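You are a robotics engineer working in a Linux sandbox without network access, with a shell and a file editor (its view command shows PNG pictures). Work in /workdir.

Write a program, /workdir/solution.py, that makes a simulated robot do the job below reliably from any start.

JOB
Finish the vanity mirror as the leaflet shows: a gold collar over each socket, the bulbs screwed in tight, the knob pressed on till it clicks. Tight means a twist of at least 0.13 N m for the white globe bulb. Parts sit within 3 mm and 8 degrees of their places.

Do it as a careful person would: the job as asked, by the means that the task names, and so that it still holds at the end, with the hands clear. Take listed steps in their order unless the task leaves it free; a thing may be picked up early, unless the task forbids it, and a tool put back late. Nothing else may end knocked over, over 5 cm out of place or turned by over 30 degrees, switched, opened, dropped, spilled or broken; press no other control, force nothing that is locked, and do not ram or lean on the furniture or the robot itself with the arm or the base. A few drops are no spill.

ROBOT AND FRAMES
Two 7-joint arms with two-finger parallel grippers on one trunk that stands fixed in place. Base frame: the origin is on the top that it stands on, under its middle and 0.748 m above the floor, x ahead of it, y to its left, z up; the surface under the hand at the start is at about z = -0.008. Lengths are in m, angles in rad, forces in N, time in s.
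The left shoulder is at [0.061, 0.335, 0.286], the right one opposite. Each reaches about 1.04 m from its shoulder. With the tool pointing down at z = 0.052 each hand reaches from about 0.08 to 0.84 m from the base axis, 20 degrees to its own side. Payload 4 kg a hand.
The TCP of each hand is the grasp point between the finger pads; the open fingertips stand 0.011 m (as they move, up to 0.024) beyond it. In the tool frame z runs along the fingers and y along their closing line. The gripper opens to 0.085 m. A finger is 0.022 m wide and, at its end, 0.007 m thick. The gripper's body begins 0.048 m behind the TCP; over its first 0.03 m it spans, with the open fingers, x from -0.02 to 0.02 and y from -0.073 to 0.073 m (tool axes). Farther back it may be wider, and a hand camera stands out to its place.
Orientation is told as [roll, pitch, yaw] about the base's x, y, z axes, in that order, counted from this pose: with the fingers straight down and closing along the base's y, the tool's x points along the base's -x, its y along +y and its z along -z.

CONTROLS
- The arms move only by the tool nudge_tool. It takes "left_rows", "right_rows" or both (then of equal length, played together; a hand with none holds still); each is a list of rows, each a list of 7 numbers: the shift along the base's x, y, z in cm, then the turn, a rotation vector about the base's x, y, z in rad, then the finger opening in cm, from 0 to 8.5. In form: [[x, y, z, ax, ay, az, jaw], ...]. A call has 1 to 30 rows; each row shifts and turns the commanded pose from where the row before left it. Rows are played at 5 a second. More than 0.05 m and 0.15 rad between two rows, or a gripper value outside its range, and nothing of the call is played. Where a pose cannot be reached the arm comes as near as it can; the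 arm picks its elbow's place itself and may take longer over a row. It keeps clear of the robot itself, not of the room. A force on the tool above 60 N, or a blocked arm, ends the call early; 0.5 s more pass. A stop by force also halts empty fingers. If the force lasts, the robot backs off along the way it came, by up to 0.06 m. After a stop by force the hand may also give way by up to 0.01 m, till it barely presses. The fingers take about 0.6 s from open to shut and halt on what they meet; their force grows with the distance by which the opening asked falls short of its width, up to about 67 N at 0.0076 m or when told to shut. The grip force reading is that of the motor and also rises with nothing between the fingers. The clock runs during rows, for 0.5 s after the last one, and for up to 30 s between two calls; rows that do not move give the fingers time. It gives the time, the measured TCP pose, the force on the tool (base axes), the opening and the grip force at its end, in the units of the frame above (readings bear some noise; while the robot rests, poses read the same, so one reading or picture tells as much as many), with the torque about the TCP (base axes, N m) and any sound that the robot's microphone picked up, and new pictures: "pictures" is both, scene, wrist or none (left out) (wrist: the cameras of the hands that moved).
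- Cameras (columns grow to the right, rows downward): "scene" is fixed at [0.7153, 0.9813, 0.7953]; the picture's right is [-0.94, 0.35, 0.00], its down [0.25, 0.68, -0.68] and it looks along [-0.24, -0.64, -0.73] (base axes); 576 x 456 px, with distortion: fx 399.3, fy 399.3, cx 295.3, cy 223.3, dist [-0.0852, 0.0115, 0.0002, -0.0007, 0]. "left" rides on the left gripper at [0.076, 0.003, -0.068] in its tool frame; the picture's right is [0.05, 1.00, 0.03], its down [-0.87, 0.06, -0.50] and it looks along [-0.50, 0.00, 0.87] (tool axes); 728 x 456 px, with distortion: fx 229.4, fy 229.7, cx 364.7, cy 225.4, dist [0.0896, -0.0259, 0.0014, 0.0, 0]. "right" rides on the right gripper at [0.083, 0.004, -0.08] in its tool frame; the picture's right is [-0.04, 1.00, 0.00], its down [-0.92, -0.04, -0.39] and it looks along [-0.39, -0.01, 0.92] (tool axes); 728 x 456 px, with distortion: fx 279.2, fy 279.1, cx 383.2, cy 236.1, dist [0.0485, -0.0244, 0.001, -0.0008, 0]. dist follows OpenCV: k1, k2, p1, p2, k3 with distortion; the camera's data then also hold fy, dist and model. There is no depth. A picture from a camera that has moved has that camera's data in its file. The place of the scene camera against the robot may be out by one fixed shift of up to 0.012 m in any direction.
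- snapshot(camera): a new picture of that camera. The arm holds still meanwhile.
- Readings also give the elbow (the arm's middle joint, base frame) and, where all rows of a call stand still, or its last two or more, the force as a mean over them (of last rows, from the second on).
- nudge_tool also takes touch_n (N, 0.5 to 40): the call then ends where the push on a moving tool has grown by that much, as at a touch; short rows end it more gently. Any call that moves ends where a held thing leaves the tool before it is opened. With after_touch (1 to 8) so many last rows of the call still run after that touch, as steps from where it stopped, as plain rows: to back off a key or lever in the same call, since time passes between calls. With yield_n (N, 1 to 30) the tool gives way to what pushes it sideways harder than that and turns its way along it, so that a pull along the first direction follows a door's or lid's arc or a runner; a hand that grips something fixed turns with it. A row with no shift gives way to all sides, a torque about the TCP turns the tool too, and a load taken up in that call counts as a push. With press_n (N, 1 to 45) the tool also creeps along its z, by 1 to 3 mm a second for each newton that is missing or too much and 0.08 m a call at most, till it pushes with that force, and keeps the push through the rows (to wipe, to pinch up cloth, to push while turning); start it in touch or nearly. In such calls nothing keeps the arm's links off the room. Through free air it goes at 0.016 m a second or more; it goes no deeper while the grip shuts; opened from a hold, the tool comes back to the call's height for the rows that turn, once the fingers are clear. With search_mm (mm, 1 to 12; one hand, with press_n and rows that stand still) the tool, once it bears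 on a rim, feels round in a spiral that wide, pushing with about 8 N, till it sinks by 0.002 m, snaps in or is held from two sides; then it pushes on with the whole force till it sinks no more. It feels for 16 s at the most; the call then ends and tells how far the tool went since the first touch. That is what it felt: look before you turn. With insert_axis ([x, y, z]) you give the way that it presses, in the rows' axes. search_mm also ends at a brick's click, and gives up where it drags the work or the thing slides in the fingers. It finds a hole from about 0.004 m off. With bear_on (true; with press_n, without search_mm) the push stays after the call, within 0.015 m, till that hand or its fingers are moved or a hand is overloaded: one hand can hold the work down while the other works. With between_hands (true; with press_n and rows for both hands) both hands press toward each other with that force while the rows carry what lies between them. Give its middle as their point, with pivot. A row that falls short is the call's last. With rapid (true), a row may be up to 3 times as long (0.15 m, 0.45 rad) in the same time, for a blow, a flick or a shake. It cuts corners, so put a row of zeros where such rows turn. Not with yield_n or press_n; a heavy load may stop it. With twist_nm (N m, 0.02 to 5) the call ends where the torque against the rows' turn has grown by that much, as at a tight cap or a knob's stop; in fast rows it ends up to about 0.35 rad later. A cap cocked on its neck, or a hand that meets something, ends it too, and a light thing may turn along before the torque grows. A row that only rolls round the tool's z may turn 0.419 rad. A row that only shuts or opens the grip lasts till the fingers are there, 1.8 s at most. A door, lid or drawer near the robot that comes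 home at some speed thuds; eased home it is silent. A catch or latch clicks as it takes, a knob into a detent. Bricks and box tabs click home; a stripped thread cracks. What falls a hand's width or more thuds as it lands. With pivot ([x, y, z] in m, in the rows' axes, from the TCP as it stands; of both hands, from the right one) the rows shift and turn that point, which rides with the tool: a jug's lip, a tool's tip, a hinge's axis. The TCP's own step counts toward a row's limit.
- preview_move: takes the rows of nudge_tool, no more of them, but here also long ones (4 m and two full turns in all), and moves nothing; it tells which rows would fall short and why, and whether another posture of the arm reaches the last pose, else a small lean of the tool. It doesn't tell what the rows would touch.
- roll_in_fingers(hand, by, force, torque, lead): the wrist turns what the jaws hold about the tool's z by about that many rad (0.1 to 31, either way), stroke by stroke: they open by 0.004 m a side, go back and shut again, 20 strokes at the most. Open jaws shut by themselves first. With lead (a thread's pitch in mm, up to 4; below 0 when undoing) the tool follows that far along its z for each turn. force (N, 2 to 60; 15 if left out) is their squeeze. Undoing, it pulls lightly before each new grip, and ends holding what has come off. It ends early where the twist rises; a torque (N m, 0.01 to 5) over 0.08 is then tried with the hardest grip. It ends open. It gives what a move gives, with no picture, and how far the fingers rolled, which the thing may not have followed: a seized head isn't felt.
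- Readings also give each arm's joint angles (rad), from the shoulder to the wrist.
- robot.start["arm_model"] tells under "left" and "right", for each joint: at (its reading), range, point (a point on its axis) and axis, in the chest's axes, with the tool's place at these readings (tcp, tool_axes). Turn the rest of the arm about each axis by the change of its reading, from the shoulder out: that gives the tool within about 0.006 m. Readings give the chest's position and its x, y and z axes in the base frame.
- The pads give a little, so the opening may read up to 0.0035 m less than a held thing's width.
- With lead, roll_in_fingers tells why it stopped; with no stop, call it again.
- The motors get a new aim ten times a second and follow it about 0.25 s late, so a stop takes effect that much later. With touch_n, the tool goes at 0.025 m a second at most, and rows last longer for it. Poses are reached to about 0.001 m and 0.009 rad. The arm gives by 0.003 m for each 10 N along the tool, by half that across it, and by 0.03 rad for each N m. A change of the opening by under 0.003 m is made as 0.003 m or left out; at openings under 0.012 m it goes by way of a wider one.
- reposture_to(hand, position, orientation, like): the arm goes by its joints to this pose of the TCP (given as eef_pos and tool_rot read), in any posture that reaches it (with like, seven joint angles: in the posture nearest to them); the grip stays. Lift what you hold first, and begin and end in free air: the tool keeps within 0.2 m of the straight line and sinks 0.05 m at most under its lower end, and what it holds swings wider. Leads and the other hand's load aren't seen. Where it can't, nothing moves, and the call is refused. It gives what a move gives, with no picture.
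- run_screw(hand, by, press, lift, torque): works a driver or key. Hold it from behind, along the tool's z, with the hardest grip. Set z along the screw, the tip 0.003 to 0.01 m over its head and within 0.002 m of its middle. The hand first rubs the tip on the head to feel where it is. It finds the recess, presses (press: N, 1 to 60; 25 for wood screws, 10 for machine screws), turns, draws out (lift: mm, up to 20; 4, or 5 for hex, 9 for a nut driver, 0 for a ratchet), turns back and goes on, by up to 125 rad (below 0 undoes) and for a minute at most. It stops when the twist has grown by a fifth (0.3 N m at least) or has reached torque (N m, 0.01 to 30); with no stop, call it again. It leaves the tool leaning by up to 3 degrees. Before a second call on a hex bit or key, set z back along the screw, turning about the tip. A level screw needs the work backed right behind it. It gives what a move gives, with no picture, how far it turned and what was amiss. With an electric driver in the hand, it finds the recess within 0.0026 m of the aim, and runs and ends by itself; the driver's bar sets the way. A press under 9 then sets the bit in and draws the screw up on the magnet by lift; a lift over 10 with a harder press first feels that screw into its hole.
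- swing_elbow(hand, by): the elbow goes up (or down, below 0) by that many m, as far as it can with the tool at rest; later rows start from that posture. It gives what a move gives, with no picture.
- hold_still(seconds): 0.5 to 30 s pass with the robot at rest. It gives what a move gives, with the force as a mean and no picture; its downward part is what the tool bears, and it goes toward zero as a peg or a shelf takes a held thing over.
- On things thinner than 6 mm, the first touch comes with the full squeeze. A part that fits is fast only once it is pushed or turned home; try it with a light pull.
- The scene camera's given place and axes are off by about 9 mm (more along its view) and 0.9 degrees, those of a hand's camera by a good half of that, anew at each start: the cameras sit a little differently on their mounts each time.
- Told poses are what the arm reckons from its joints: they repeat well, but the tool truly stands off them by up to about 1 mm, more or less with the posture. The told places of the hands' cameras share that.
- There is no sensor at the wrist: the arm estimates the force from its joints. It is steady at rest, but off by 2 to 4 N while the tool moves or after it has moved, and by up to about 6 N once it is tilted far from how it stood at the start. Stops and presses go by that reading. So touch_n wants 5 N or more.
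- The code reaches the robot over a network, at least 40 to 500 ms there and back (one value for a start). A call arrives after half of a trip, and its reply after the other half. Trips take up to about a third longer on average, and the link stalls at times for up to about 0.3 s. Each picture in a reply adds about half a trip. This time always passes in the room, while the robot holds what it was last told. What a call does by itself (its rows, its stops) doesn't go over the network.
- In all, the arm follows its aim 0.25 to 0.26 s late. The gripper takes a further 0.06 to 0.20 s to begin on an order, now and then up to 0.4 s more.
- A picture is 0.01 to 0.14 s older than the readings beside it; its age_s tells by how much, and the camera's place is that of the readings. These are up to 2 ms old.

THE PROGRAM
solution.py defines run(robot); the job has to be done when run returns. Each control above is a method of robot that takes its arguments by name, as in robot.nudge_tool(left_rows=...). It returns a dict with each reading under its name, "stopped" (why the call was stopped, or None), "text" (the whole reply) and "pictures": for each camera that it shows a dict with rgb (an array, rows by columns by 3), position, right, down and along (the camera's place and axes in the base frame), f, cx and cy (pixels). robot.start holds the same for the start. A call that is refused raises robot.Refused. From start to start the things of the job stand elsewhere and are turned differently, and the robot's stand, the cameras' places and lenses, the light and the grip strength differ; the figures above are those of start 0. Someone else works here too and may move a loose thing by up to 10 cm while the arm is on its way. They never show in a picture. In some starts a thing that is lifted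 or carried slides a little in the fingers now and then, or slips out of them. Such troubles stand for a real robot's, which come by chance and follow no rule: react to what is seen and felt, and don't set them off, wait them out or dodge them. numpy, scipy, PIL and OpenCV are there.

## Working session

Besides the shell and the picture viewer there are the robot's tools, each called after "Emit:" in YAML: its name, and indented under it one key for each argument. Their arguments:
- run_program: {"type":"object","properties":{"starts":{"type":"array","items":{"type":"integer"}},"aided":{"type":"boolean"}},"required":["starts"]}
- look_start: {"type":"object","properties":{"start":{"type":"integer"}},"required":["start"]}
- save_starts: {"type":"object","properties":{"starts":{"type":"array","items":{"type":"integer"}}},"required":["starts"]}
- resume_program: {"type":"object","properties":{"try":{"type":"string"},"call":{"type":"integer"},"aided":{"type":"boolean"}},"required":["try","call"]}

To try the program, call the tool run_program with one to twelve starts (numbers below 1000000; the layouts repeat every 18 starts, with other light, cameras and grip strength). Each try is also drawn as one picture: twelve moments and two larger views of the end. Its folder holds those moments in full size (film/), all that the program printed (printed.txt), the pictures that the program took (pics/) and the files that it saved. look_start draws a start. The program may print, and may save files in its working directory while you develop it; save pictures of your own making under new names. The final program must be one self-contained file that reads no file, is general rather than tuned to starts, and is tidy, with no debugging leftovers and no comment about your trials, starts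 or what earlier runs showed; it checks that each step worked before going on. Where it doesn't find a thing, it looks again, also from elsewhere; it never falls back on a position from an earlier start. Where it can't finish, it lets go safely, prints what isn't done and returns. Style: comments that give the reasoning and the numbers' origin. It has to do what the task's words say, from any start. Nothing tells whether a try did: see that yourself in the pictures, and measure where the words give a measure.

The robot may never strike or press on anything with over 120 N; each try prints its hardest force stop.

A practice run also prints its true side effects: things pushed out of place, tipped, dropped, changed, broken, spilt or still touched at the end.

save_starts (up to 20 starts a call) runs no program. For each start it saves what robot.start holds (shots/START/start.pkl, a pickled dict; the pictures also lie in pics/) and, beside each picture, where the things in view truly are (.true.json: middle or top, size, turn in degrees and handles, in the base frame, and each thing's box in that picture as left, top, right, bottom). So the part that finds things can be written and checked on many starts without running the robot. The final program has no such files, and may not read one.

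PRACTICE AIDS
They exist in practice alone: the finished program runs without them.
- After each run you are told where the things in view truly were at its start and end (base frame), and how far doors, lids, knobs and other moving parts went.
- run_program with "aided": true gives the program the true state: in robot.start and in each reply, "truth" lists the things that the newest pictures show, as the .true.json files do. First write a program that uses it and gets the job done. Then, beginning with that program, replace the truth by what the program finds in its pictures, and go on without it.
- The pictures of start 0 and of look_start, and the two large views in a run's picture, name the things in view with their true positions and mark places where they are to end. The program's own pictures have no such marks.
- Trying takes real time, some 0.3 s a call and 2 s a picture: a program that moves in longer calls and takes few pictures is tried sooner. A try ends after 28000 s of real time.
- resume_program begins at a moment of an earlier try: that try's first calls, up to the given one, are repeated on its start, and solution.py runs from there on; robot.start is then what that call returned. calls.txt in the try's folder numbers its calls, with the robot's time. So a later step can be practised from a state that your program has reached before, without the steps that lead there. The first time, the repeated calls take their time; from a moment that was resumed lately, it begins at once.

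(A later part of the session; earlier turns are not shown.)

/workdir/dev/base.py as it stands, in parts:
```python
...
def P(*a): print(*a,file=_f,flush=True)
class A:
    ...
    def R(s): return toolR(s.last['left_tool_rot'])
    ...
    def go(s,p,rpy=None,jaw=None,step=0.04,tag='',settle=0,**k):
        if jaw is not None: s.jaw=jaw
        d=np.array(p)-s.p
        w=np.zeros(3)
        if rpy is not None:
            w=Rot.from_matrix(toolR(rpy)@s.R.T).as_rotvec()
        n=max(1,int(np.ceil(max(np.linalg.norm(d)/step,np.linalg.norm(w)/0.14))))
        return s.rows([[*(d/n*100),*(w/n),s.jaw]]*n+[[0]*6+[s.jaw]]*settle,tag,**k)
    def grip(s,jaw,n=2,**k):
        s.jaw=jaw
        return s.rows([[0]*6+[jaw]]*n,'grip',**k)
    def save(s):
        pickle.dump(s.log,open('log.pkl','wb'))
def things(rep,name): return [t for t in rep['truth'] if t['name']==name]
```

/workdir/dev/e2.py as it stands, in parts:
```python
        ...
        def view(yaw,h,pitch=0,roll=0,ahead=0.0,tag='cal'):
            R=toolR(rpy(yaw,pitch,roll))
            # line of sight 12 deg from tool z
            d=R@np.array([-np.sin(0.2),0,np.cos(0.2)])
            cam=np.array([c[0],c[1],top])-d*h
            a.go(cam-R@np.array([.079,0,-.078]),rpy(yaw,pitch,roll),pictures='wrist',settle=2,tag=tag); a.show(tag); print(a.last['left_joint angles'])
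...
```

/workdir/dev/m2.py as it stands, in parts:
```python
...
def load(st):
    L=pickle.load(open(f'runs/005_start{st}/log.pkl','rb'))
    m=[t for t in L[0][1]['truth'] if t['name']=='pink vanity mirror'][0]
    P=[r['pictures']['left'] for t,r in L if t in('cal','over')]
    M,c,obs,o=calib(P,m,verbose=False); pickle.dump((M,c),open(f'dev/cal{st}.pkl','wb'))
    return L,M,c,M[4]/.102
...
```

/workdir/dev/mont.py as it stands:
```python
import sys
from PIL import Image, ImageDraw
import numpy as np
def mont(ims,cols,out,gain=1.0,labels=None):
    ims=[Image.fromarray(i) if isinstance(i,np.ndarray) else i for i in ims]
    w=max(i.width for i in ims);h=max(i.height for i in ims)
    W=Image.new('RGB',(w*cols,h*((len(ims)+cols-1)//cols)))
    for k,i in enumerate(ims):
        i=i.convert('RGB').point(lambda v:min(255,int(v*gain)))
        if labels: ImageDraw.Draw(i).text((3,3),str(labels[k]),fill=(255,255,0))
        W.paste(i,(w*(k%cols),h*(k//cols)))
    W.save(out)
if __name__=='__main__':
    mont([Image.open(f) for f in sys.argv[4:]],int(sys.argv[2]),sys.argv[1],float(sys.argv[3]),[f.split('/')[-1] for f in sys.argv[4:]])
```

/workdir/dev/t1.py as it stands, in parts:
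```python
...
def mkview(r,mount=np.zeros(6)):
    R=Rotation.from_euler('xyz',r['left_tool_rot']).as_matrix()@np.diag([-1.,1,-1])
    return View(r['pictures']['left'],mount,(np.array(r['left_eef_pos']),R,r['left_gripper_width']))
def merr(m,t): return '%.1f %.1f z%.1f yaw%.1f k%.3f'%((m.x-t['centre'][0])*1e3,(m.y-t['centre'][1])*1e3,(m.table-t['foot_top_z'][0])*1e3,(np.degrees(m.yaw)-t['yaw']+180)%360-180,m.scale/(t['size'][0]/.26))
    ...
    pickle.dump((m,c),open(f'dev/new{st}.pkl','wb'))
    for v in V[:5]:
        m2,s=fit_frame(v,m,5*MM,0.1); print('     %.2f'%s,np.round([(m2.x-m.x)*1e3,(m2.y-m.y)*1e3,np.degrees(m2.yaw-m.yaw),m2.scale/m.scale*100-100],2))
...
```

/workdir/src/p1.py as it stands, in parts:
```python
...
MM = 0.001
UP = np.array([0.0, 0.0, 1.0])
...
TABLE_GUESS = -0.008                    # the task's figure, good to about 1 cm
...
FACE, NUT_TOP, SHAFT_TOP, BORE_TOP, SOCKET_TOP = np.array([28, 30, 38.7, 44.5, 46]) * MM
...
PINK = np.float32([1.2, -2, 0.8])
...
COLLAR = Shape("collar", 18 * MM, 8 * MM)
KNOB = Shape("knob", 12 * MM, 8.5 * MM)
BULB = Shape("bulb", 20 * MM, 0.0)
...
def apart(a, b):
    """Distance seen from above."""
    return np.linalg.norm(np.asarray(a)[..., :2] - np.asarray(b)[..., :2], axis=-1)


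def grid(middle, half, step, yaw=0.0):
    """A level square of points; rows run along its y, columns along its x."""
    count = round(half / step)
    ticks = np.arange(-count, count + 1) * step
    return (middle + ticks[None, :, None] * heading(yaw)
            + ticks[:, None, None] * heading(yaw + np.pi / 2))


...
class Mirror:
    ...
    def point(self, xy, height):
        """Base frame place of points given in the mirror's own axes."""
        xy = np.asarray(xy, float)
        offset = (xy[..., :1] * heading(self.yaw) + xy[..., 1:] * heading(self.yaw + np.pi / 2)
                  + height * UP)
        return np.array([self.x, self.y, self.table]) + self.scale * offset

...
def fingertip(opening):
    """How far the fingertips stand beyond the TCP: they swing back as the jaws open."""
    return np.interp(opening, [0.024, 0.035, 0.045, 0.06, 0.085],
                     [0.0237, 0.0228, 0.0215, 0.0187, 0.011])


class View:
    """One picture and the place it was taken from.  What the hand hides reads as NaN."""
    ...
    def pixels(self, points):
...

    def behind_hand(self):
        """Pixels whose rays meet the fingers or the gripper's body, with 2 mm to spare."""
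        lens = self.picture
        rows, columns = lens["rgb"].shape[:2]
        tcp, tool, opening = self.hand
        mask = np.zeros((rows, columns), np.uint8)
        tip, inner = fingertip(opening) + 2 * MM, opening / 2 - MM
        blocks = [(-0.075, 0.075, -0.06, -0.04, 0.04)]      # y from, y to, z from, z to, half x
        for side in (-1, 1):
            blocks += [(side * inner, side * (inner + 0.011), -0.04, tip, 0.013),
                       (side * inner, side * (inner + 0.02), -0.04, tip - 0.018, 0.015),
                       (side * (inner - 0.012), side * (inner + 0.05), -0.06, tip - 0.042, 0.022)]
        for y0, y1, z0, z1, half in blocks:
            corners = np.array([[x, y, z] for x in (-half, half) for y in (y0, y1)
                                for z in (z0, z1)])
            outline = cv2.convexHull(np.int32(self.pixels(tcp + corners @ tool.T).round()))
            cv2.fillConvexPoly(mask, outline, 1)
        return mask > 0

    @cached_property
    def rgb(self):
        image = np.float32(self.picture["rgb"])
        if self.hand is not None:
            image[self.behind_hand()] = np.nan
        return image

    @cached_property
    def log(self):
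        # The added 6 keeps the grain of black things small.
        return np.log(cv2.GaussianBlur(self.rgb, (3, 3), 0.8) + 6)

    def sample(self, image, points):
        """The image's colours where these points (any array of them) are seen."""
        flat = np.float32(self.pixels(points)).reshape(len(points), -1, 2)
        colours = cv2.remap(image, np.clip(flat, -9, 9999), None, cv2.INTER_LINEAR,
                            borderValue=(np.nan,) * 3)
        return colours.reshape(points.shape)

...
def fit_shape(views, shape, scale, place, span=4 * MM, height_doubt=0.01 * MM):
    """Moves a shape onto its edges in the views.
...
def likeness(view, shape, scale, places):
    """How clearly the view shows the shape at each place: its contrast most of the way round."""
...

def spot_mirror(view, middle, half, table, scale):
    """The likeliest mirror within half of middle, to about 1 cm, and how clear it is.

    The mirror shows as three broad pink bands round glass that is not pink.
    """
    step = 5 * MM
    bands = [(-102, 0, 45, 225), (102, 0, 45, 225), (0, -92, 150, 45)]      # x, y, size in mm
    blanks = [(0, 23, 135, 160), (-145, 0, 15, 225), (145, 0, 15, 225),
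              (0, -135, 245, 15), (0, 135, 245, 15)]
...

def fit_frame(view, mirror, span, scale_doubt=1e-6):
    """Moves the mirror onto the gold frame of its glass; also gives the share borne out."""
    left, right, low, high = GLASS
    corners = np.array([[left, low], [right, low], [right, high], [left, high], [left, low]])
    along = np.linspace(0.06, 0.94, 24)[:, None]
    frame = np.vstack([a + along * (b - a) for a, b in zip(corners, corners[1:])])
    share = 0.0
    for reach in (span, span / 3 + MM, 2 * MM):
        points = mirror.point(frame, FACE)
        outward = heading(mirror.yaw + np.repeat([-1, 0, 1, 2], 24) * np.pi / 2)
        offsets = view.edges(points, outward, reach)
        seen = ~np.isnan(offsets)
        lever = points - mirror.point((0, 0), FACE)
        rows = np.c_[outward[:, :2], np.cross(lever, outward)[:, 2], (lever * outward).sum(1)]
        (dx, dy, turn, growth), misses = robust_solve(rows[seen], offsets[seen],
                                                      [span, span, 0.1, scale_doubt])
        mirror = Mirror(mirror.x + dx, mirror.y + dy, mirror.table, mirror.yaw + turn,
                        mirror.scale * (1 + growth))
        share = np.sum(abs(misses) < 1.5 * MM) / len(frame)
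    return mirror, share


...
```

View /workdir/v/a.png

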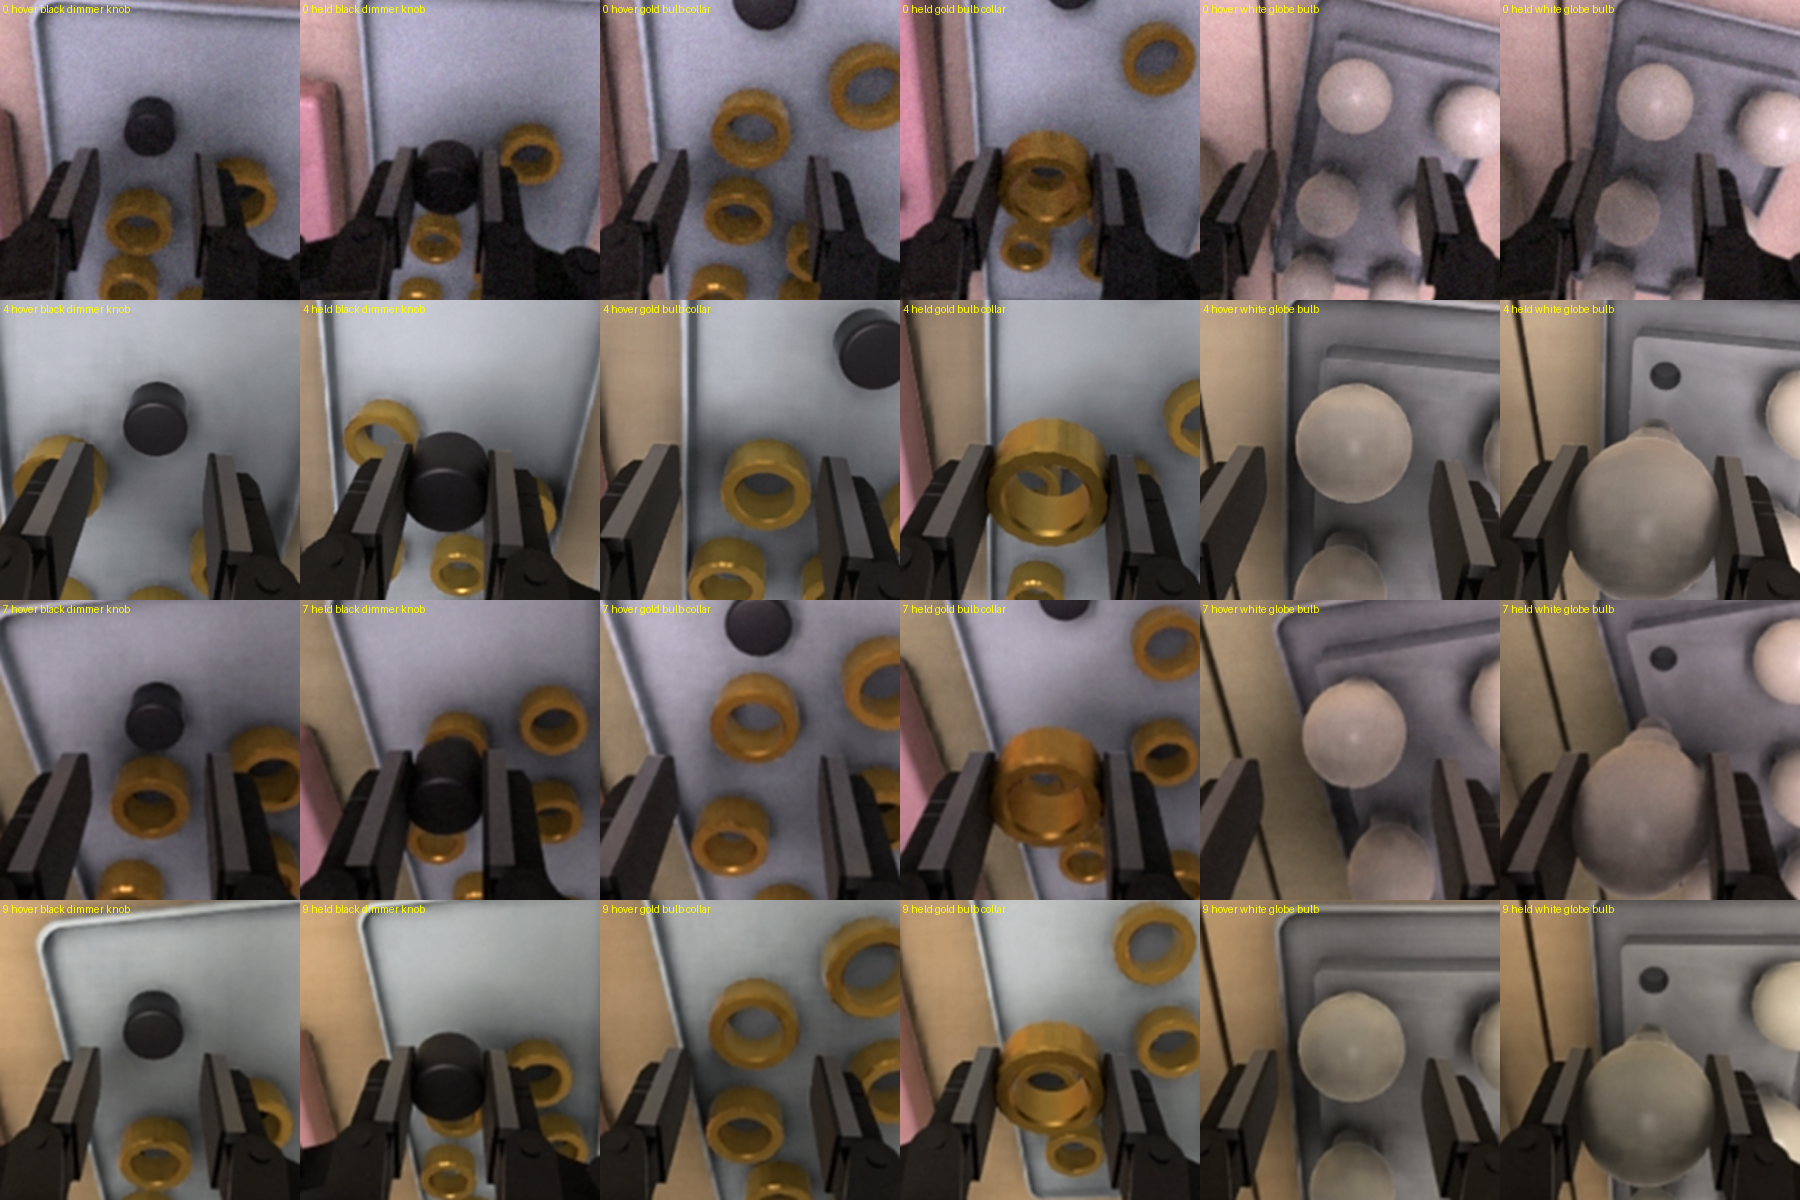

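```bash
cd /workdir && python3 - <<'E'
import re
s=open('src/p1.py').read()
a=s.index('def spot_mirror'); b=s.index('def fit_frame')
new='''def mirror_likeness(pink):
    """Scores each cell of a 5 mm map as the middle of a mirror that lies square to the map.

    The mirror shows as three broad pink bands; its glass and its surroundings are not pink.
    """
    layers = np.dstack([np.nan_to_num(pink), np.float32(~np.isnan(pink))])

    def mean(x, y, width, depth):                       # a patch of the mirror, in mm
        sums = cv2.blur(layers, (width // 5, depth // 5), borderType=cv2.BORDER_CONSTANT)
        means = sums[..., 0] / np.where(sums[..., 1] > 0.3, sums[..., 1], np.nan)
        return np.roll(means, (-y // 5, -x // 5), (0, 1))

    bands = np.array([mean(-100, 0, 45, 225), mean(100, 0, 45, 225), mean(0, -90, 155, 45)])
    rest = np.array([mean(0, 25, 135, 155), mean(-145, 0, 15, 225), mean(145, 0, 15, 225),
                     mean(0, -135, 245, 15), mean(0, 135, 245, 15)])
    rest = np.where(np.isnan(rest), rest[0], rest)
    return np.nan_to_num((bands.min(0) + bands.mean(0) - rest.max(0) - rest.mean(0)) / 2, nan=-1)


def spot_mirror(view, middle, half, scale):
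    """The likeliest mirror near a point of the table, to about 1 cm, and how clear it is."""
    best, best_score = None, -np.inf
    for yaw in np.radians(np.arange(0, 360, 3)):
        points = grid(middle + scale * FACE * UP, half, 5 * MM * scale, yaw)
        colours = view.sample(view.log, np.float32(points))
        pink = np.clip(colours @ PINK - view.usual_pink, 0, 0.4)
        # Purple cloth is just as poor in green, but holds more blue than red.
        score = mirror_likeness(pink * (colours[..., 0] > colours[..., 2]))
        at = np.unravel_index(score.argmax(), score.shape)
        if score[at] > best_score:
            best, best_score = Mirror(*points[at][:2], middle[2], yaw, scale), score[at]
    return best, best_score


'''
s=s[:a]+new+s[b:]
s=s.replace('''    def sample(self, image, points):''','''    @cached_property
    def usual_pink(self):
        return np.nanpercentile(self.log[::8, ::8] @ PINK, 35)

    def sample(self, image, points):''')
open('src/p1.py','w').write(s)
E
python3 dev/t1.py; cat > dev/t2.py <<'E'
from t1 import *
import json
for s in range(36):
    st=pickle.load(open(f'shots/{s}/start.pkl','rb'))
    T=sum([json.load(open(f'shots/{s}/pics/000_{c}.true.json'))['things'] for c in('scene','left')],[])
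    t=[t for t in T if t['name']=='pink vanity mirror'][0]
    out=[]
    for v in (mkview(st),View(st['pictures']['scene'])):
        m,sc=spot_mirror(v,np.array([.45,.33,TABLE_GUESS]),0.6,1.0); m2,sh=fit_frame(v,m,16*MM,.1)
        out.append('%.2f %-34s sh%.2f'%(sc,merr(m,t)[:-6],sh))
    print(s,*out,sep=' | ')
E
python3 dev/t2.py
```

```text
0 | 0.24 0.4 -1.1 z0.0 yaw-2.0              sh0.99 | 0.23 -10.8 -11.2 z0.0 yaw-2.0           sh0.75
1 | 0.28 -9.3 0.5 z2.0 yaw0.0               sh0.89 | 0.32 2.1 -1.4 z2.0 yaw-3.0              sh0.98
2 | 0.30 -3.2 1.0 z-7.0 yaw1.0              sh0.81 | 0.28 11.6 -12.4 z-7.0 yaw1.0            sh0.98
3 | 0.28 -4.2 2.4 z-2.0 yaw2.0              sh0.71 | 0.27 7.4 18.0 z-2.0 yaw-1.0             sh1.00
4 | 0.32 -2.3 -3.1 z1.0 yaw-2.0             sh0.91 | 0.19 22.8 -11.0 z1.0 yaw4.0             sh1.00
5 | 0.32 -4.6 1.2 z1.0 yaw1.0               sh0.71 | 0.24 19.4 -3.8 z1.0 yaw-2.0             sh0.94
6 | 0.21 -0.1 -1.9 z-1.0 yaw0.0             sh0.73 | 0.20 19.6 7.7 z-1.0 yaw3.0              sh0.84
7 | 0.33 -0.4 -0.1 z2.0 yaw1.0              sh0.65 | 0.28 -4.4 3.4 z2.0 yaw-2.0              sh0.91
8 | 0.22 -2.4 13.7 z-2.0 yaw1.0             sh0.82 | 0.21 11.7 13.7 z-2.0 yaw1.0             sh1.00
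9 | 0.20 16.3 35.7 z-7.0 yaw4.0             sh0.40 | 0.21 9.8 -1.9 z-7.0 yaw4.0              sh0.70
10 | 0.32 -5.7 -2.4 z1.0 yaw0.0              sh0.65 | 0.31 -3.0 1.8 z1.0 yaw0.0               sh0.77
11 | 0.32 0.8 -2.0 z-7.0 yaw0.0              sh0.82 | 0.23 10.5 16.2 z-7.0 yaw0.0             sh1.00
12 | 0.31 -1.0 -4.2 z-4.0 yaw1.0             sh0.90 | 0.25 -2.3 -15.3 z-4.0 yaw1.0            sh1.00
13 | 0.23 -2.8 1.1 z-5.0 yaw-1.0             sh0.99 | 0.25 2.0 3.6 z-5.0 yaw2.0               sh0.84
14 | 0.32 -5.8 -1.7 z0.0 yaw2.0              sh0.72 | 0.32 -17.7 -11.7 z0.0 yaw-1.0           sh0.76
15 | 0.20 -2.3 5.6 z-3.0 yaw-1.0             sh0.98 | 0.20 -2.3 5.6 z-3.0 yaw-1.0             sh0.88
16 | 0.31 -4.3 -0.8 z-1.0 yaw-2.0            sh0.75 | 0.32 34.4 -6.4 z-1.0 yaw-2.0            sh1.00
17 | 0.30 -4.9 0.2 z1.0 yaw0.0               sh0.97 | 0.34 1.0 8.3 z1.0 yaw0.0                sh0.96
18 | 0.20 -5.6 3.7 z0.0 yaw1.0               sh0.93 | 0.24 2.2 34.2 z0.0 yaw-2.0              sh1.00
19 | 0.33 -8.2 -6.5 z2.0 yaw0.0              sh0.93 | 0.33 -2.0 -23.4 z2.0 yaw0.0             sh0.71
20 | 0.34 0.5 -2.4 z-7.0 yaw1.0              sh0.78 | 0.26 -17.0 -6.8 z-7.0 yaw1.0            sh0.96
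21 | 0.19 -2.5 12.8 z-2.0 yaw-1.0            sh0.86 | 0.19 -2.1 -12.1 z-2.0 yaw-1.0           sh0.96
22 | 0.30 -4.0 6.6 z1.0 yaw1.0               sh0.81 | 0.24 -4.0 6.6 z1.0 yaw1.0               sh1.00
23 | 0.26 6.0 4.7 z1.0 yaw1.0                sh0.77 | 0.26 27.9 24.1 z1.0 yaw-2.0             sh1.00
24 | 0.21 -7.5 4.8 z-1.0 yaw0.0              sh0.76 | 0.18 -17.0 22.6 z-1.0 yaw-3.0           sh0.58
25 | 0.26 -5.1 9.5 z2.0 yaw1.0               sh0.88 | 0.29 19.8 11.2 z2.0 yaw1.0              sh0.99
26 | 0.28 -0.2 4.4 z-2.0 yaw-2.0             sh0.89 | 0.26 -18.7 -12.3 z-2.0 yaw-2.0          sh1.00
27 | 0.23 -6.7 1.7 z-7.0 yaw1.0              sh0.82 | 0.17 4.3 -0.1 z-7.0 yaw1.0              sh1.00
28 | 0.32 1.2 -0.9 z1.0 yaw0.0               sh0.89 | 0.29 2.5 10.2 z1.0 yaw0.0               sh0.97
29 | 0.26 -13.7 4.3 z-7.0 yaw0.0             sh0.42 | 0.33 1.2 -9.1 z-7.0 yaw0.0              sh1.00
30 | 0.29 -1.0 -4.2 z-4.0 yaw1.0             sh0.81 | 0.34 10.1 -5.4 z-4.0 yaw1.0             sh0.81
31 | 0.32 -2.8 1.1 z-5.0 yaw-1.0             sh0.95 | 0.28 15.9 18.4 z-5.0 yaw-1.0            sh1.00
32 | 0.30 2.8 3.6 z0.0 yaw-1.0               sh0.85 | 0.33 -19.1 16.6 z0.0 yaw-1.0            sh0.83
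33 | 0.29 2.0 0.0 z-3.0 yaw2.0               sh0.98 | 0.30 -12.7 1.5 z-3.0 yaw-1.0            sh1.00
34 | 0.26 -3.0 4.1 z-1.0 yaw1.0              sh0.73 | 0.28 19.1 40.4 z-1.0 yaw-2.0            sh0.99
35 | 0.20 -11.7 4.2 z1.0 yaw3.0              sh0.80 | 0.20 -4.5 -24.8 z1.0 yaw0.0             sh0.83Traceback (most recent call last):
  File "/workdir/dev/t1.py", line 17, in <module>
    m,s=spot_mirror(V[0],V[0].eye,0.45,TABLE_GUESS,1.0); print(st,'spot %.2f'%s,merr(m,t),'%.1fs'%(time.time()-t0))
        ~~~~~~~~~~~^^^^^^^^^^^^^^^^^^^^^^^^^^^^^^^^^^^^
TypeError: spot_mirror() takes 4 positional arguments but 5 were given
```

View /workdir/v/a.png

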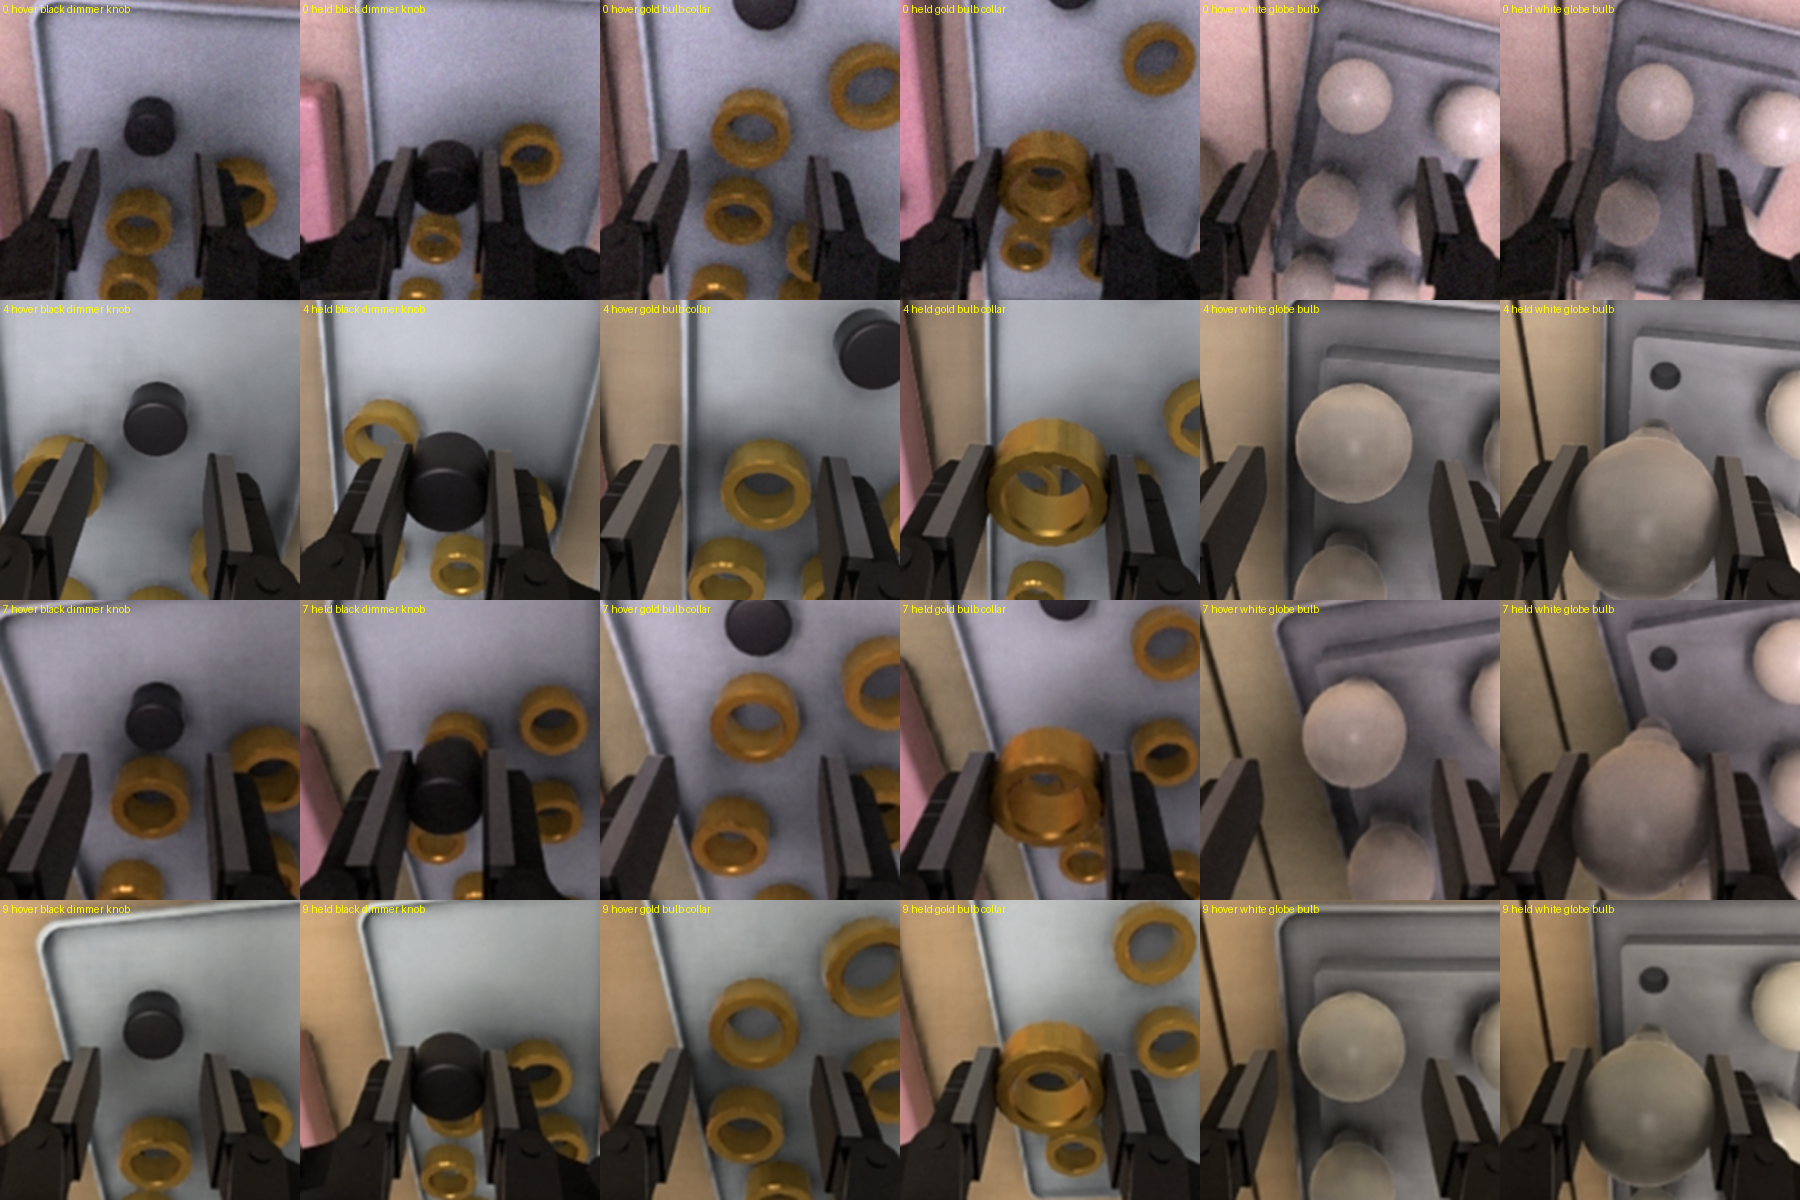

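```bash
cd /workdir && rm -f v/a.png && sed -i 's/spot_mirror(V\[0\],V\[0\].eye,0.45,TABLE_GUESS,1.0)/spot_mirror(V[0],np.r_[V[0].eye[:2],TABLE_GUESS],0.45,1.0)/; s/for v in V\[:5\]:/for v in V[1:3]:/' dev/t1.py && python3 dev/t1.py
cat > dev/t3.py <<'E'
from t1 import *
NAMES={COLLAR:'gold bulb collar',KNOB:'black dimmer knob',BULB:'white globe bulb'}
H={COLLAR:11.7*MM,KNOB:12.2*MM,BULB:48*MM}
def peaks(score,places,n,size):
    score=np.nan_to_num(score,nan=-1); pk=np.argwhere((score==ndimage.maximum_filter(score,size))&(score>0))
    pk=sorted(pk,key=lambda a:-score[tuple(a)])[:n]
    return [(score[tuple(a)],places[tuple(a)]) for a in pk]
if __name__=='__main__':
  for st in [0,1,4,7,9,12]:
    L=pickle.load(open(f'runs/005_start{st}/log.pkl','rb')); m,c=pickle.load(open(f'dev/new{st}.pkl','rb'))
    V=[mkview(r,c) for tg,r in L if tg in('over','cal')]
    for sh in NAMES:
        T=np.array([t['centre'] for t in L[0][1]['truth'] if t['name']==NAMES[sh]])
        t0=time.time()
        G=grid(m.point((0,0),H[sh]),0.42,2*MM)
        S=likeness(V[0],sh,m.scale,G)
        out=[]
        for sc,p in peaks(S,G,len(T)+4,11):
            q,share=fit_shape([V[0]],sh,m.scale,p)
            d=apart(T,q).min()
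            out.append('%.2f/%.2f%s'%(sc,share,'(%.1f)'%(d*1e3) if d<.01 else '[X]'))
        print(st,sh.name,*out,'%.1fs'%(time.time()-t0))
E
python3 dev/t3.py; ls v/a.png
```

```text
0 spot 0.24 5.4 -9.5 z0.0 yaw-2.0 k1.020 0.5s
  frame 0.73 7.5 -7.3 z0.0 yaw0.3 k0.931
  cal 42 0.11 -0.2 -0.3 z0.5 yaw-0.7 k1.003 [  1.7673   1.0502 -21.154    3.4342  -3.429   10.952 ] 0.7s
     0.90 [-0.48  0.41 -0.07  0.11]
     0.98 [ 0.04  0.26 -0.08  0.05]
1 spot 0.28 -4.1 6.4 z2.0 yaw0.0 k1.032 0.5s
  frame 0.75 2.5 6.8 z2.0 yaw0.1 k0.945
  cal 51 0.16 0.0 -0.3 z1.5 yaw0.1 k1.002 [ -2.9286   1.8932  -6.652  -12.6527   1.062   -1.1645] 0.7s
     0.93 [-0.59  0.18  0.03  0.48]
     1.00 [-0.81  0.46  0.12  0.03]
4 spot 0.29 -5.7 -1.0 z1.0 yaw1.0 k0.963 0.5s
  frame 0.81 0.3 -0.3 z1.0 yaw-0.5 k0.993
  cal 34 0.12 0.2 0.4 z-0.1 yaw-0.2 k0.999 [-0.7662  0.7893  7.0039  2.4116  8.4549 -3.4138] 0.6s
     0.89 [ 0.64 -0.27  0.24 -0.62]
     0.80 [ 0.72 -0.58  0.12 -0.7 ]
7 spot 0.32 1.6 -0.7 z2.0 yaw1.0 k1.066 0.5s
  frame 0.66 1.7 -3.5 z2.0 yaw-0.9 k0.997
  cal 50 0.14 0.0 0.8 z0.0 yaw-0.2 k1.006 [ 2.8919 -3.0491 11.201   0.7162 -7.7941 -5.2383] 0.7s
     0.89 [-0.17  0.35 -0.05  0.32]
     0.75 [ 3.24  0.15 -0.15 -2.65]
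9 spot 0.23 3.0 0.8 z-7.0 yaw1.0 k0.942 0.5s
  frame 0.90 5.0 -0.9 z-7.0 yaw1.1 k1.006
  cal 48 0.11 0.0 0.2 z0.1 yaw0.5 k1.004 [-4.1476 -0.0107 -1.8944  2.4697  1.0745  7.4211] 0.7s
     0.88 [ 0.83 -0.83  0.06 -0.79]
     0.89 [ 0.67 -1.01 -0.05 -0.74]
12 spot 0.31 -2.0 -3.9 z-4.0 yaw1.0 k1.057 0.5s
  frame 0.55 2.7 -4.9 z-4.0 yaw-0.3 k0.972
  cal 51 0.10 -0.1 -0.1 z0.6 yaw0.2 k1.003 [ 0.7428 -1.7196 -5.7408 -3.8667  4.9923 -3.4241] 0.7s
     0.91 [-0.39  0.28 -0.14  0.02]
     1.00 [-0.47  0.17  0.04  0.21]
0 collar 0.35/0.83(1.8) 0.33/0.73(1.4) 0.32/0.65(2.3) 0.31/0.56(1.6) 0.30/0.46(2.4) 0.28/0.62(1.5) 0.08/0.35[X] 0.03/0.29[X] 0.03/0.04[X] 0.03/0.00[X] 0.4s
0 knob 0.82/1.00(1.4) 0.16/0.19[X] 0.15/0.38[X] 0.14/0.29[X] 0.13/0.31[X] 0.3s
0 bulb 0.32/0.69(1.7) 0.31/0.62(2.0) 0.27/0.77(0.9) 0.27/0.75(1.0) 0.27/0.81(0.6) 0.18/0.44[X] 0.17/0.73(1.4) 0.13/0.19[X] 0.13/0.00[X] 0.13/0.29[X] 0.4s
1 collar 0.32/0.50(0.3) 0.30/0.52(2.1) 0.28/0.60(1.4) 0.28/0.62(1.4) 0.28/0.58(0.8) 0.25/0.54(1.4) 0.03/0.00[X] 0.03/0.00[X] 0.03/0.00[X] 0.02/0.21[X] 0.3s
1 knob 0.82/0.75(0.8) 0.18/0.33[X] 0.17/0.10[X] 0.17/0.42[X] 0.16/0.29[X] 0.3s
1 bulb 0.37/0.94(0.7) 0.31/0.71(0.9) 0.30/0.85(0.6) 0.30/0.44(1.2) 0.30/0.65(0.9) 0.20/0.73(1.3) 0.13/0.19[X] 0.13/0.46[X] 0.12/0.00[X] 0.12/0.19[X] 0.3s
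4 collar 0.39/0.60(0.6) 0.38/0.60(0.5) 0.36/0.71(0.8) 0.34/0.79(0.3) 0.32/0.75(0.2) 0.31/0.33(0.4) 0.03/0.25[X] 0.03/0.00[X] 0.03/0.62[X] 0.02/0.00[X] 0.3s
4 knob 1.03/1.00(0.7) 0.21/0.38[X] 0.20/0.12[X] 0.20/0.33[X] 0.17/0.31[X] 0.3s
4 bulb 0.38/0.73(2.4) 0.34/0.77(1.5) 0.31/0.88(1.7) 0.29/0.98(1.7) 0.29/0.92(1.5) 0.28/0.56(0.9) 0.18/0.40[X] 0.16/0.29[X] 0.16/0.33[X] 0.15/0.40[X] 0.3s
7 collar 0.37/0.54(0.4) 0.36/0.83(0.2) 0.35/0.65(0.7) 0.35/0.75(0.2) 0.30/0.85(0.5) 0.28/0.60(1.6) 0.07/0.27[X] 0.03/0.29[X] 0.03/0.19[X] 0.03/0.00[X] 0.3s
7 knob 0.79/0.90(0.3) 0.21/0.17[X] 0.19/0.38[X] 0.14/0.15[X] 0.14/0.33[X] 0.4s
7 bulb 0.40/0.67(1.4) 0.35/0.75(0.7) 0.33/0.71(0.4) 0.31/0.56(0.9) 0.29/0.77(1.1) 0.27/0.79(1.4) 0.19/0.27[X] 0.16/0.27[X] 0.15/0.25[X] 0.15/0.58[X] 0.4s
9 collar 0.39/0.71(0.5) 0.38/0.54(1.3) 0.38/0.54(0.3) 0.33/0.60(1.1) 0.32/0.75(0.5) 0.31/0.50(0.3) 0.06/0.08[X] 0.04/0.00[X] 0.04/0.23[X] 0.03/0.00[X] 0.3s
9 knob 0.96/0.85(0.9) 0.17/0.29[X] 0.16/0.31[X] 0.15/0.44[X] 0.15/0.27[X] 0.3s
9 bulb 0.37/0.56(1.1) 0.36/0.92(1.4) 0.35/0.48(1.0) 0.31/0.79(0.5) 0.30/0.98(1.1) 0.27/0.56(0.8) 0.19/0.29[X] 0.18/0.42[X] 0.18/0.42[X] 0.17/0.23[X] 0.4s
12 collar 0.37/0.85(0.5) 0.36/0.69(0.7) 0.33/0.75(0.4) 0.31/0.79(0.3) 0.31/0.73(1.1) 0.26/0.56(1.8) 0.06/0.19[X] 0.06/0.27[X] 0.05/0.17[X] 0.04/0.00[X] 0.3s
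12 knob 0.98/1.00(1.0) 0.26/0.25[X] 0.18/0.29[X] 0.17/0.31[X] 0.16/0.48[X] 0.5s
12 bulb 0.46/0.77(0.4) 0.42/0.92(0.1) 0.42/0.92(0.2) 0.41/0.79(1.3) 0.37/0.83(1.0) 0.37/0.67(0.3) 0.20/0.27[X] 0.17/0.29[X] 0.16/0.15[X] 0.16/0.38[X] 0.4s
v/a.png
```

View /workdir/v/a.png

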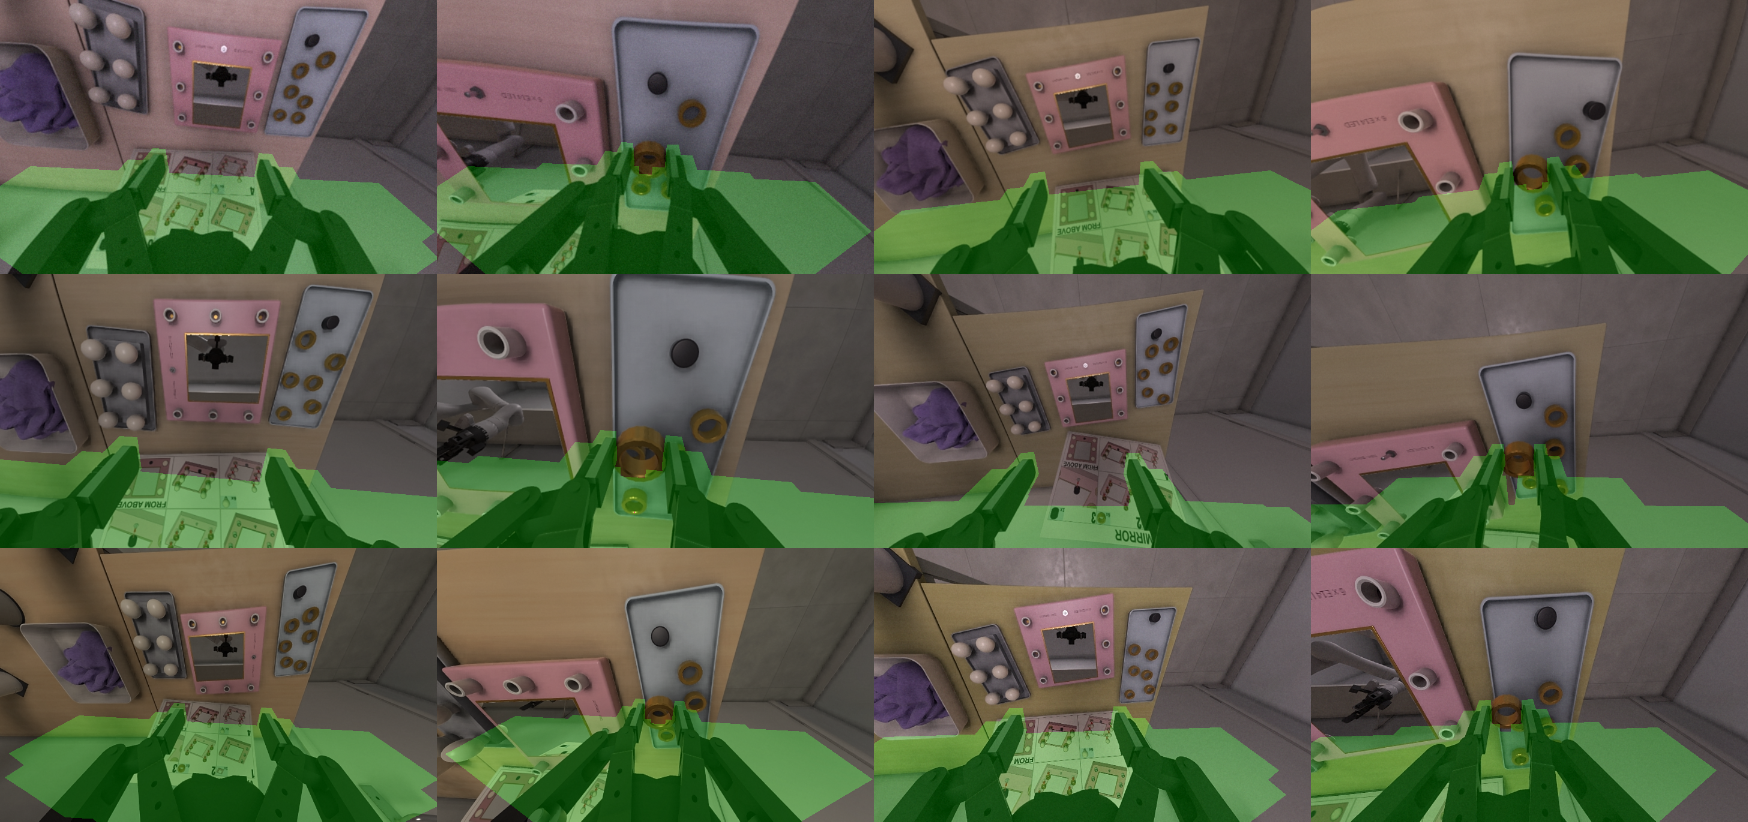

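```bash
cd /workdir && cat dev/e3.py dev/e4.py | cut -c1-220; python3 - <<'E'
import pickle
L=pickle.load(open('runs/006_start0/log.pkl','rb'))
seen=set()
for f in ['006','007','008']:
  for t,r in pickle.load(open(f'runs/{f}_start0/log.pkl','rb')):
    k=(str(r['stopped'])[:25],tuple(k for k in r if not k.startswith(('left_','right_','chest'))))
    if k not in seen: seen.add(k); print(r['stopped'],{k:r[k] for k in k[1] if k not in('text','pictures','truth','arm_model','stopped','time_s')})
E
```

```text
M=np.array([0.5438889336255792, 0.4426604118078187, 0.03620016604971831, -2.385843554183048, 0.10018964391753304, 0.08352064586871816])

def run(robot):
    a=A(robot); k=M[4]/.102; th=M[3]; ex=np.array([np.cos(th),np.sin(th),0]); ey=np.array([-np.sin(th),np.cos(th),0])
    table=M[2]-.0445*k
    Y=[0,0,-.75]
    def trim(p):
        a.go(p,Y); a.show('go %s'%np.round(p,4))
        for i in range(2): a.go(p,Y); a.show('trim')
    def at(p,z): return np.array([p[0],p[1],z])
    try:
        S=M[:3]+(.102*ex-.085*ey)*k
        c=[.642,.622]; z=table+.0037+.026
        a.go(at(c,.08),Y,jaw=4.4); trim(at(c,z)); a.grip(3.1); a.show('grip')
        a.go(at(c,.09),Y); a.go(at(S,.09),Y); trim(at(S,table+.046*k+.026+.004)); a.grip(3.1,1,pictures='wrist')
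        for i in range(13):
            a.rows([[0,0,-.2,0,0,0,a.jaw]],touch_n=10); a.show('dn')
            if a.last['left_force'][2]>8: break
        a.grip(4.4,pictures='wrist'); a.go(at(S,.09),Y,pictures='wrist'); P(things(a.last,'gold bulb collar'))
        K=M[:3]-.092*k*ey
        c=[.601,.666]; z=table+.0037+.028
        a.go(at(c,.09),Y,jaw=3.4); trim(at(c,z)); a.grip(1.7); a.show('grip')
        a.go(at(c,.09),Y); a.go(at(K,.09),Y); trim(at(K,table+.039*k+.028+.004)); a.grip(1.7,1,pictures='wrist')
        for i in range(30):
            a.rows([[0,0,-.1,0,0,0,a.jaw]]); a.show('dn')
            if a.last['left_force'][2]>40: break
        a.rows([[0,0,.8,0,0,0,a.jaw]]); a.show('up')
        a.grip(3.4,pictures='wrist'); a.go(at(K,.09),Y,pictures='wrist'); P(things(a.last,'black dimmer knob'))
        c=[.362,.304]; z=table+.048*k+.008
        a.go(at(c,.12),Y,jaw=5); trim(at(c,z)); a.grip(3.4); a.show('grip')
        a.go(at(c,.13),Y); a.go(at(S,.13),Y); trim(at(S,table+.046*k+.042*k+.008+.004)); a.grip(3.4,1,pictures='wrist')
        for i in range(20):
            a.rows([[0,0,-.15,0,0,0,a.jaw]]); a.show('dn')
            if a.last['left_force'][2]>7: break
        a.grip(3.4,1,pictures='wrist'); P(things(a.last,'white globe bulb'))
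        for i in range(2):
            r=a.note(robot.roll_in_fingers(hand='left',by=25,force=15,torque=0.16,lead=2.8)); a.show('roll')
            a.grip(r['left_gripper_width']*100,1,pictures='wrist'); P([t for t in a.last['truth'] if 'mirror' in t['name'] or np.hypot(*(t['centre']-S)[:2])<.02])
        a.go(at(S,.15),None,pictures='both')
    finally:
        a.save()
M=np.array([0.5438889336255792, 0.4426604118078187, 0.03620016604971831, -2.385843554183048, 0.10018964391753304, 0.08352064586871816])

def run(robot):
    a=A(robot); k=M[4]/.102; th=M[3]; ex=np.array([np.cos(th),np.sin(th),0]); ey=np.array([-np.sin(th),np.cos(th),0])
    table=M[2]-.0445*k
    Y=[0,0,-.75]
    def at(p,z): return np.array([p[0],p[1],z])
    S=M[:3]+(.102*ex-.085*ey)*k; K=M[:3]-.092*k*ey
    def tr(): P('    ',[(t['name'][:5],t['centre'],t['yaw'],t['tilt']) for t in a.last['truth'] if t['name']=='pink vanity mirror' or 'globe' in t['name'] and np.hypot(*(t['centre']-S)[:2])<.02])
    try:
        p0=a.p
        a.grip(5.0); a.go(at(S,.13),Y,pictures='wrist'); tr()
        a.go(at(K,.13),Y,jaw=0.0); a.go(at(K,.069),Y); a.show()
        for i in range(20):
            a.rows([[0,0,-.2,0,0,0,a.jaw]]); a.show('dn')
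            if a.last['left_force'][2]>40: break
        a.go(at(K,.13),Y,pictures='wrist'); P(things(a.last,'black dimmer knob'))
        a.go(at(S,.13),Y,jaw=5)
        z=p0[2]
        for s in range(3):
            a.go(at(p0,z),[0,0,0.0]) if s==0 else a.rows([[0,0,0,0,0,0.4,5.0]]*12)
            a.show('back'); a.grip(3.4)
            a.rows([[0,0,-.28*.4/6.283,0,0,-0.4,3.4]]*12,pictures='wrist'); a.show('turn'); tr(); P(a.last['left_joint angles'])
            a.grip(5.0)
        a.rows([[0,0,0,0,0,0.4,5.0]]*12); a.grip(3.4)
        for i in range(36):
            d=0.4 if i<6 else 0.1
            a.rows([[0,0,-.28*d/6.283,0,0,-d,3.4]],pictures='wrist'); a.show('turn'); tr()
    finally:
        a.save()
None {}
None {"left joints allow a turn about the tool's z of": [5.411, -1.571]}
None {'fingers rolled': 17.977, 'strokes': 6}
the twist at the wrist rose to the torque asked for {'fingers rolled': 0.75, 'strokes': 3}
None {"left joints allow a turn about the tool's z of": [6.283, -2.094]}
None {"left joints allow a turn about the tool's z of": [5.934, -2.094], 'heard': 'snap'}
stopped in row 10 (left hand): the torque grew by the amount asked; the commanded pose is now the measured one {"left joints allow a turn about the tool's z of": [3.491, -4.887], 'stopped in row 10 (left hand)': 'the torque grew by the amount asked; the commanded pose is now the measured one'}
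stopped in row 4 (left hand): the torque grew by the amount asked; the commanded pose is now the measured one {"left joints allow a turn about the tool's z of": [4.363, -4.014], 'stopped in row 4 (left hand)': 'the torque grew by the amount asked; the commanded pose is now the measured one'}
```

```bash
cd /workdir && python3 - <<'E'
s=open('src/p1.py').read()
a=s.index('    def behind_hand'); b=s.index('    @cached_property\n    def rgb')
new='''    def behind_hand(self):
        """The pixels that the gripper covers, with about 2 mm to spare."""
        tcp, tool, opening = self.hand
        tip, pad = fingertip(opening) / MM + 2, opening / 2 / MM - 1
        # Each piece spans two sections, in mm of the tool's axes: z, inner y, outer y, half x.
        pieces = [[(tip, pad, pad + 11, 13), (tip - 42, pad, pad + 28, 15)],       # finger
                  [(tip - 42, pad + 4, pad + 32, 20), (-48, 8, 73, 21)],           # its links
                  [(-46, 0, 73, 22), (-62, 0, 73, 40)]]                            # body
        mask = np.zeros(self.picture["rgb"].shape[:2], np.uint8)
        for piece in pieces:
            for side in (-1, 1):
                corners = np.array([[x, side * y, z] for z, inner, outer, half in piece
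                                    for x in (-half, half) for y in (inner, outer)]) * MM
                hull = cv2.convexHull(np.int32(self.pixels(tcp + corners @ tool.T).round()))
                cv2.fillConvexPoly(mask, hull, 1)
        return mask > 0

'''
open('src/p1.py','w').write(s[:a]+new+s[b:])
E
cat > dev/e6.py <<'E'

def run(robot):
    a=A(robot); st=robot.start; Y=[0,0,-.75]
    def at(p,z): return np.array([p[0],p[1],z])
    try:
        m=things(st,'pink vanity mirror')[0]; c=np.array(m['centre']); table=m['foot_top_z'][0]
        a.go(at(c+[.08,-.08,0],.28),Y,pictures='both'); st=a.last
        def dist(t): return np.hypot(t['centre'][0]-.06,t['centre'][1]-.33)
        B=sorted(things(st,'white globe bulb'),key=dist)[::-1]
        K=things(st,'black dimmer knob')
        def rel(name,tag):
            L=things(a.last,name)
            if not L: P(tag,'none'); return
            t=min(L,key=lambda t:np.linalg.norm(t['centre']-a.p))
            P(name[:5],tag,'t',a.last['time_s'],np.round(a.R.T@(t['centre']-a.p)*1e3,1),'tilt',t['tilt'],'yaw',t['yaw'],'w',a.last['left_gripper_width'],'g',a.last['left_gripper_force'],a.last['stopped'],a.last.get('heard',''))
            return t
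        for n,(t,dz,op,sq) in enumerate([(K[0],.027,3.4,.5),(B[0],.049,5.2,.5),(B[1],.049,5.2,1.1),(K[0],.027,3.4,1.1),(B[2],.049,5.2,.5)]):
            name=t['name']; k=t['centre']; z=t['foot_top_z'][0]+dz
            a.go(at(a.p,.17),Y); a.go(at(k,.17),Y,jaw=op); a.go(at(k,z+.04),Y,pictures='wrist')
            k=min(things(a.last,name),key=lambda t:np.hypot(*(t['centre']-a.p)[:2]))['centre']
            a.go(at(k,z+.04),Y); a.go(at(k,z),Y,touch_n=8); a.grip(t['size'][0]*100-sq,pictures='wrist'); rel(name,'grip')
            for tag,p in [('up',at(k,z+.09)),('over',at(c,z+.09)),('back',at(k,z+.09))]:
                a.go(p,Y,pictures='wrist',step=.025); rel(name,tag)
                if a.last['left_gripper_width']<t['size'][0]-.003: break
                if n>=3 and tag=='over':
                    a.go(at(c*.6+.4*np.array(k),z+.09),Y); break
            else: a.go(at(k,z+.001),Y,touch_n=8)
            a.grip(op,8,pictures='both'); P('  end',rel(name,'let'))
    finally:
        a.save()
E
cat dev/base.py dev/e6.py > solution.py
```

```text
(no output)
```

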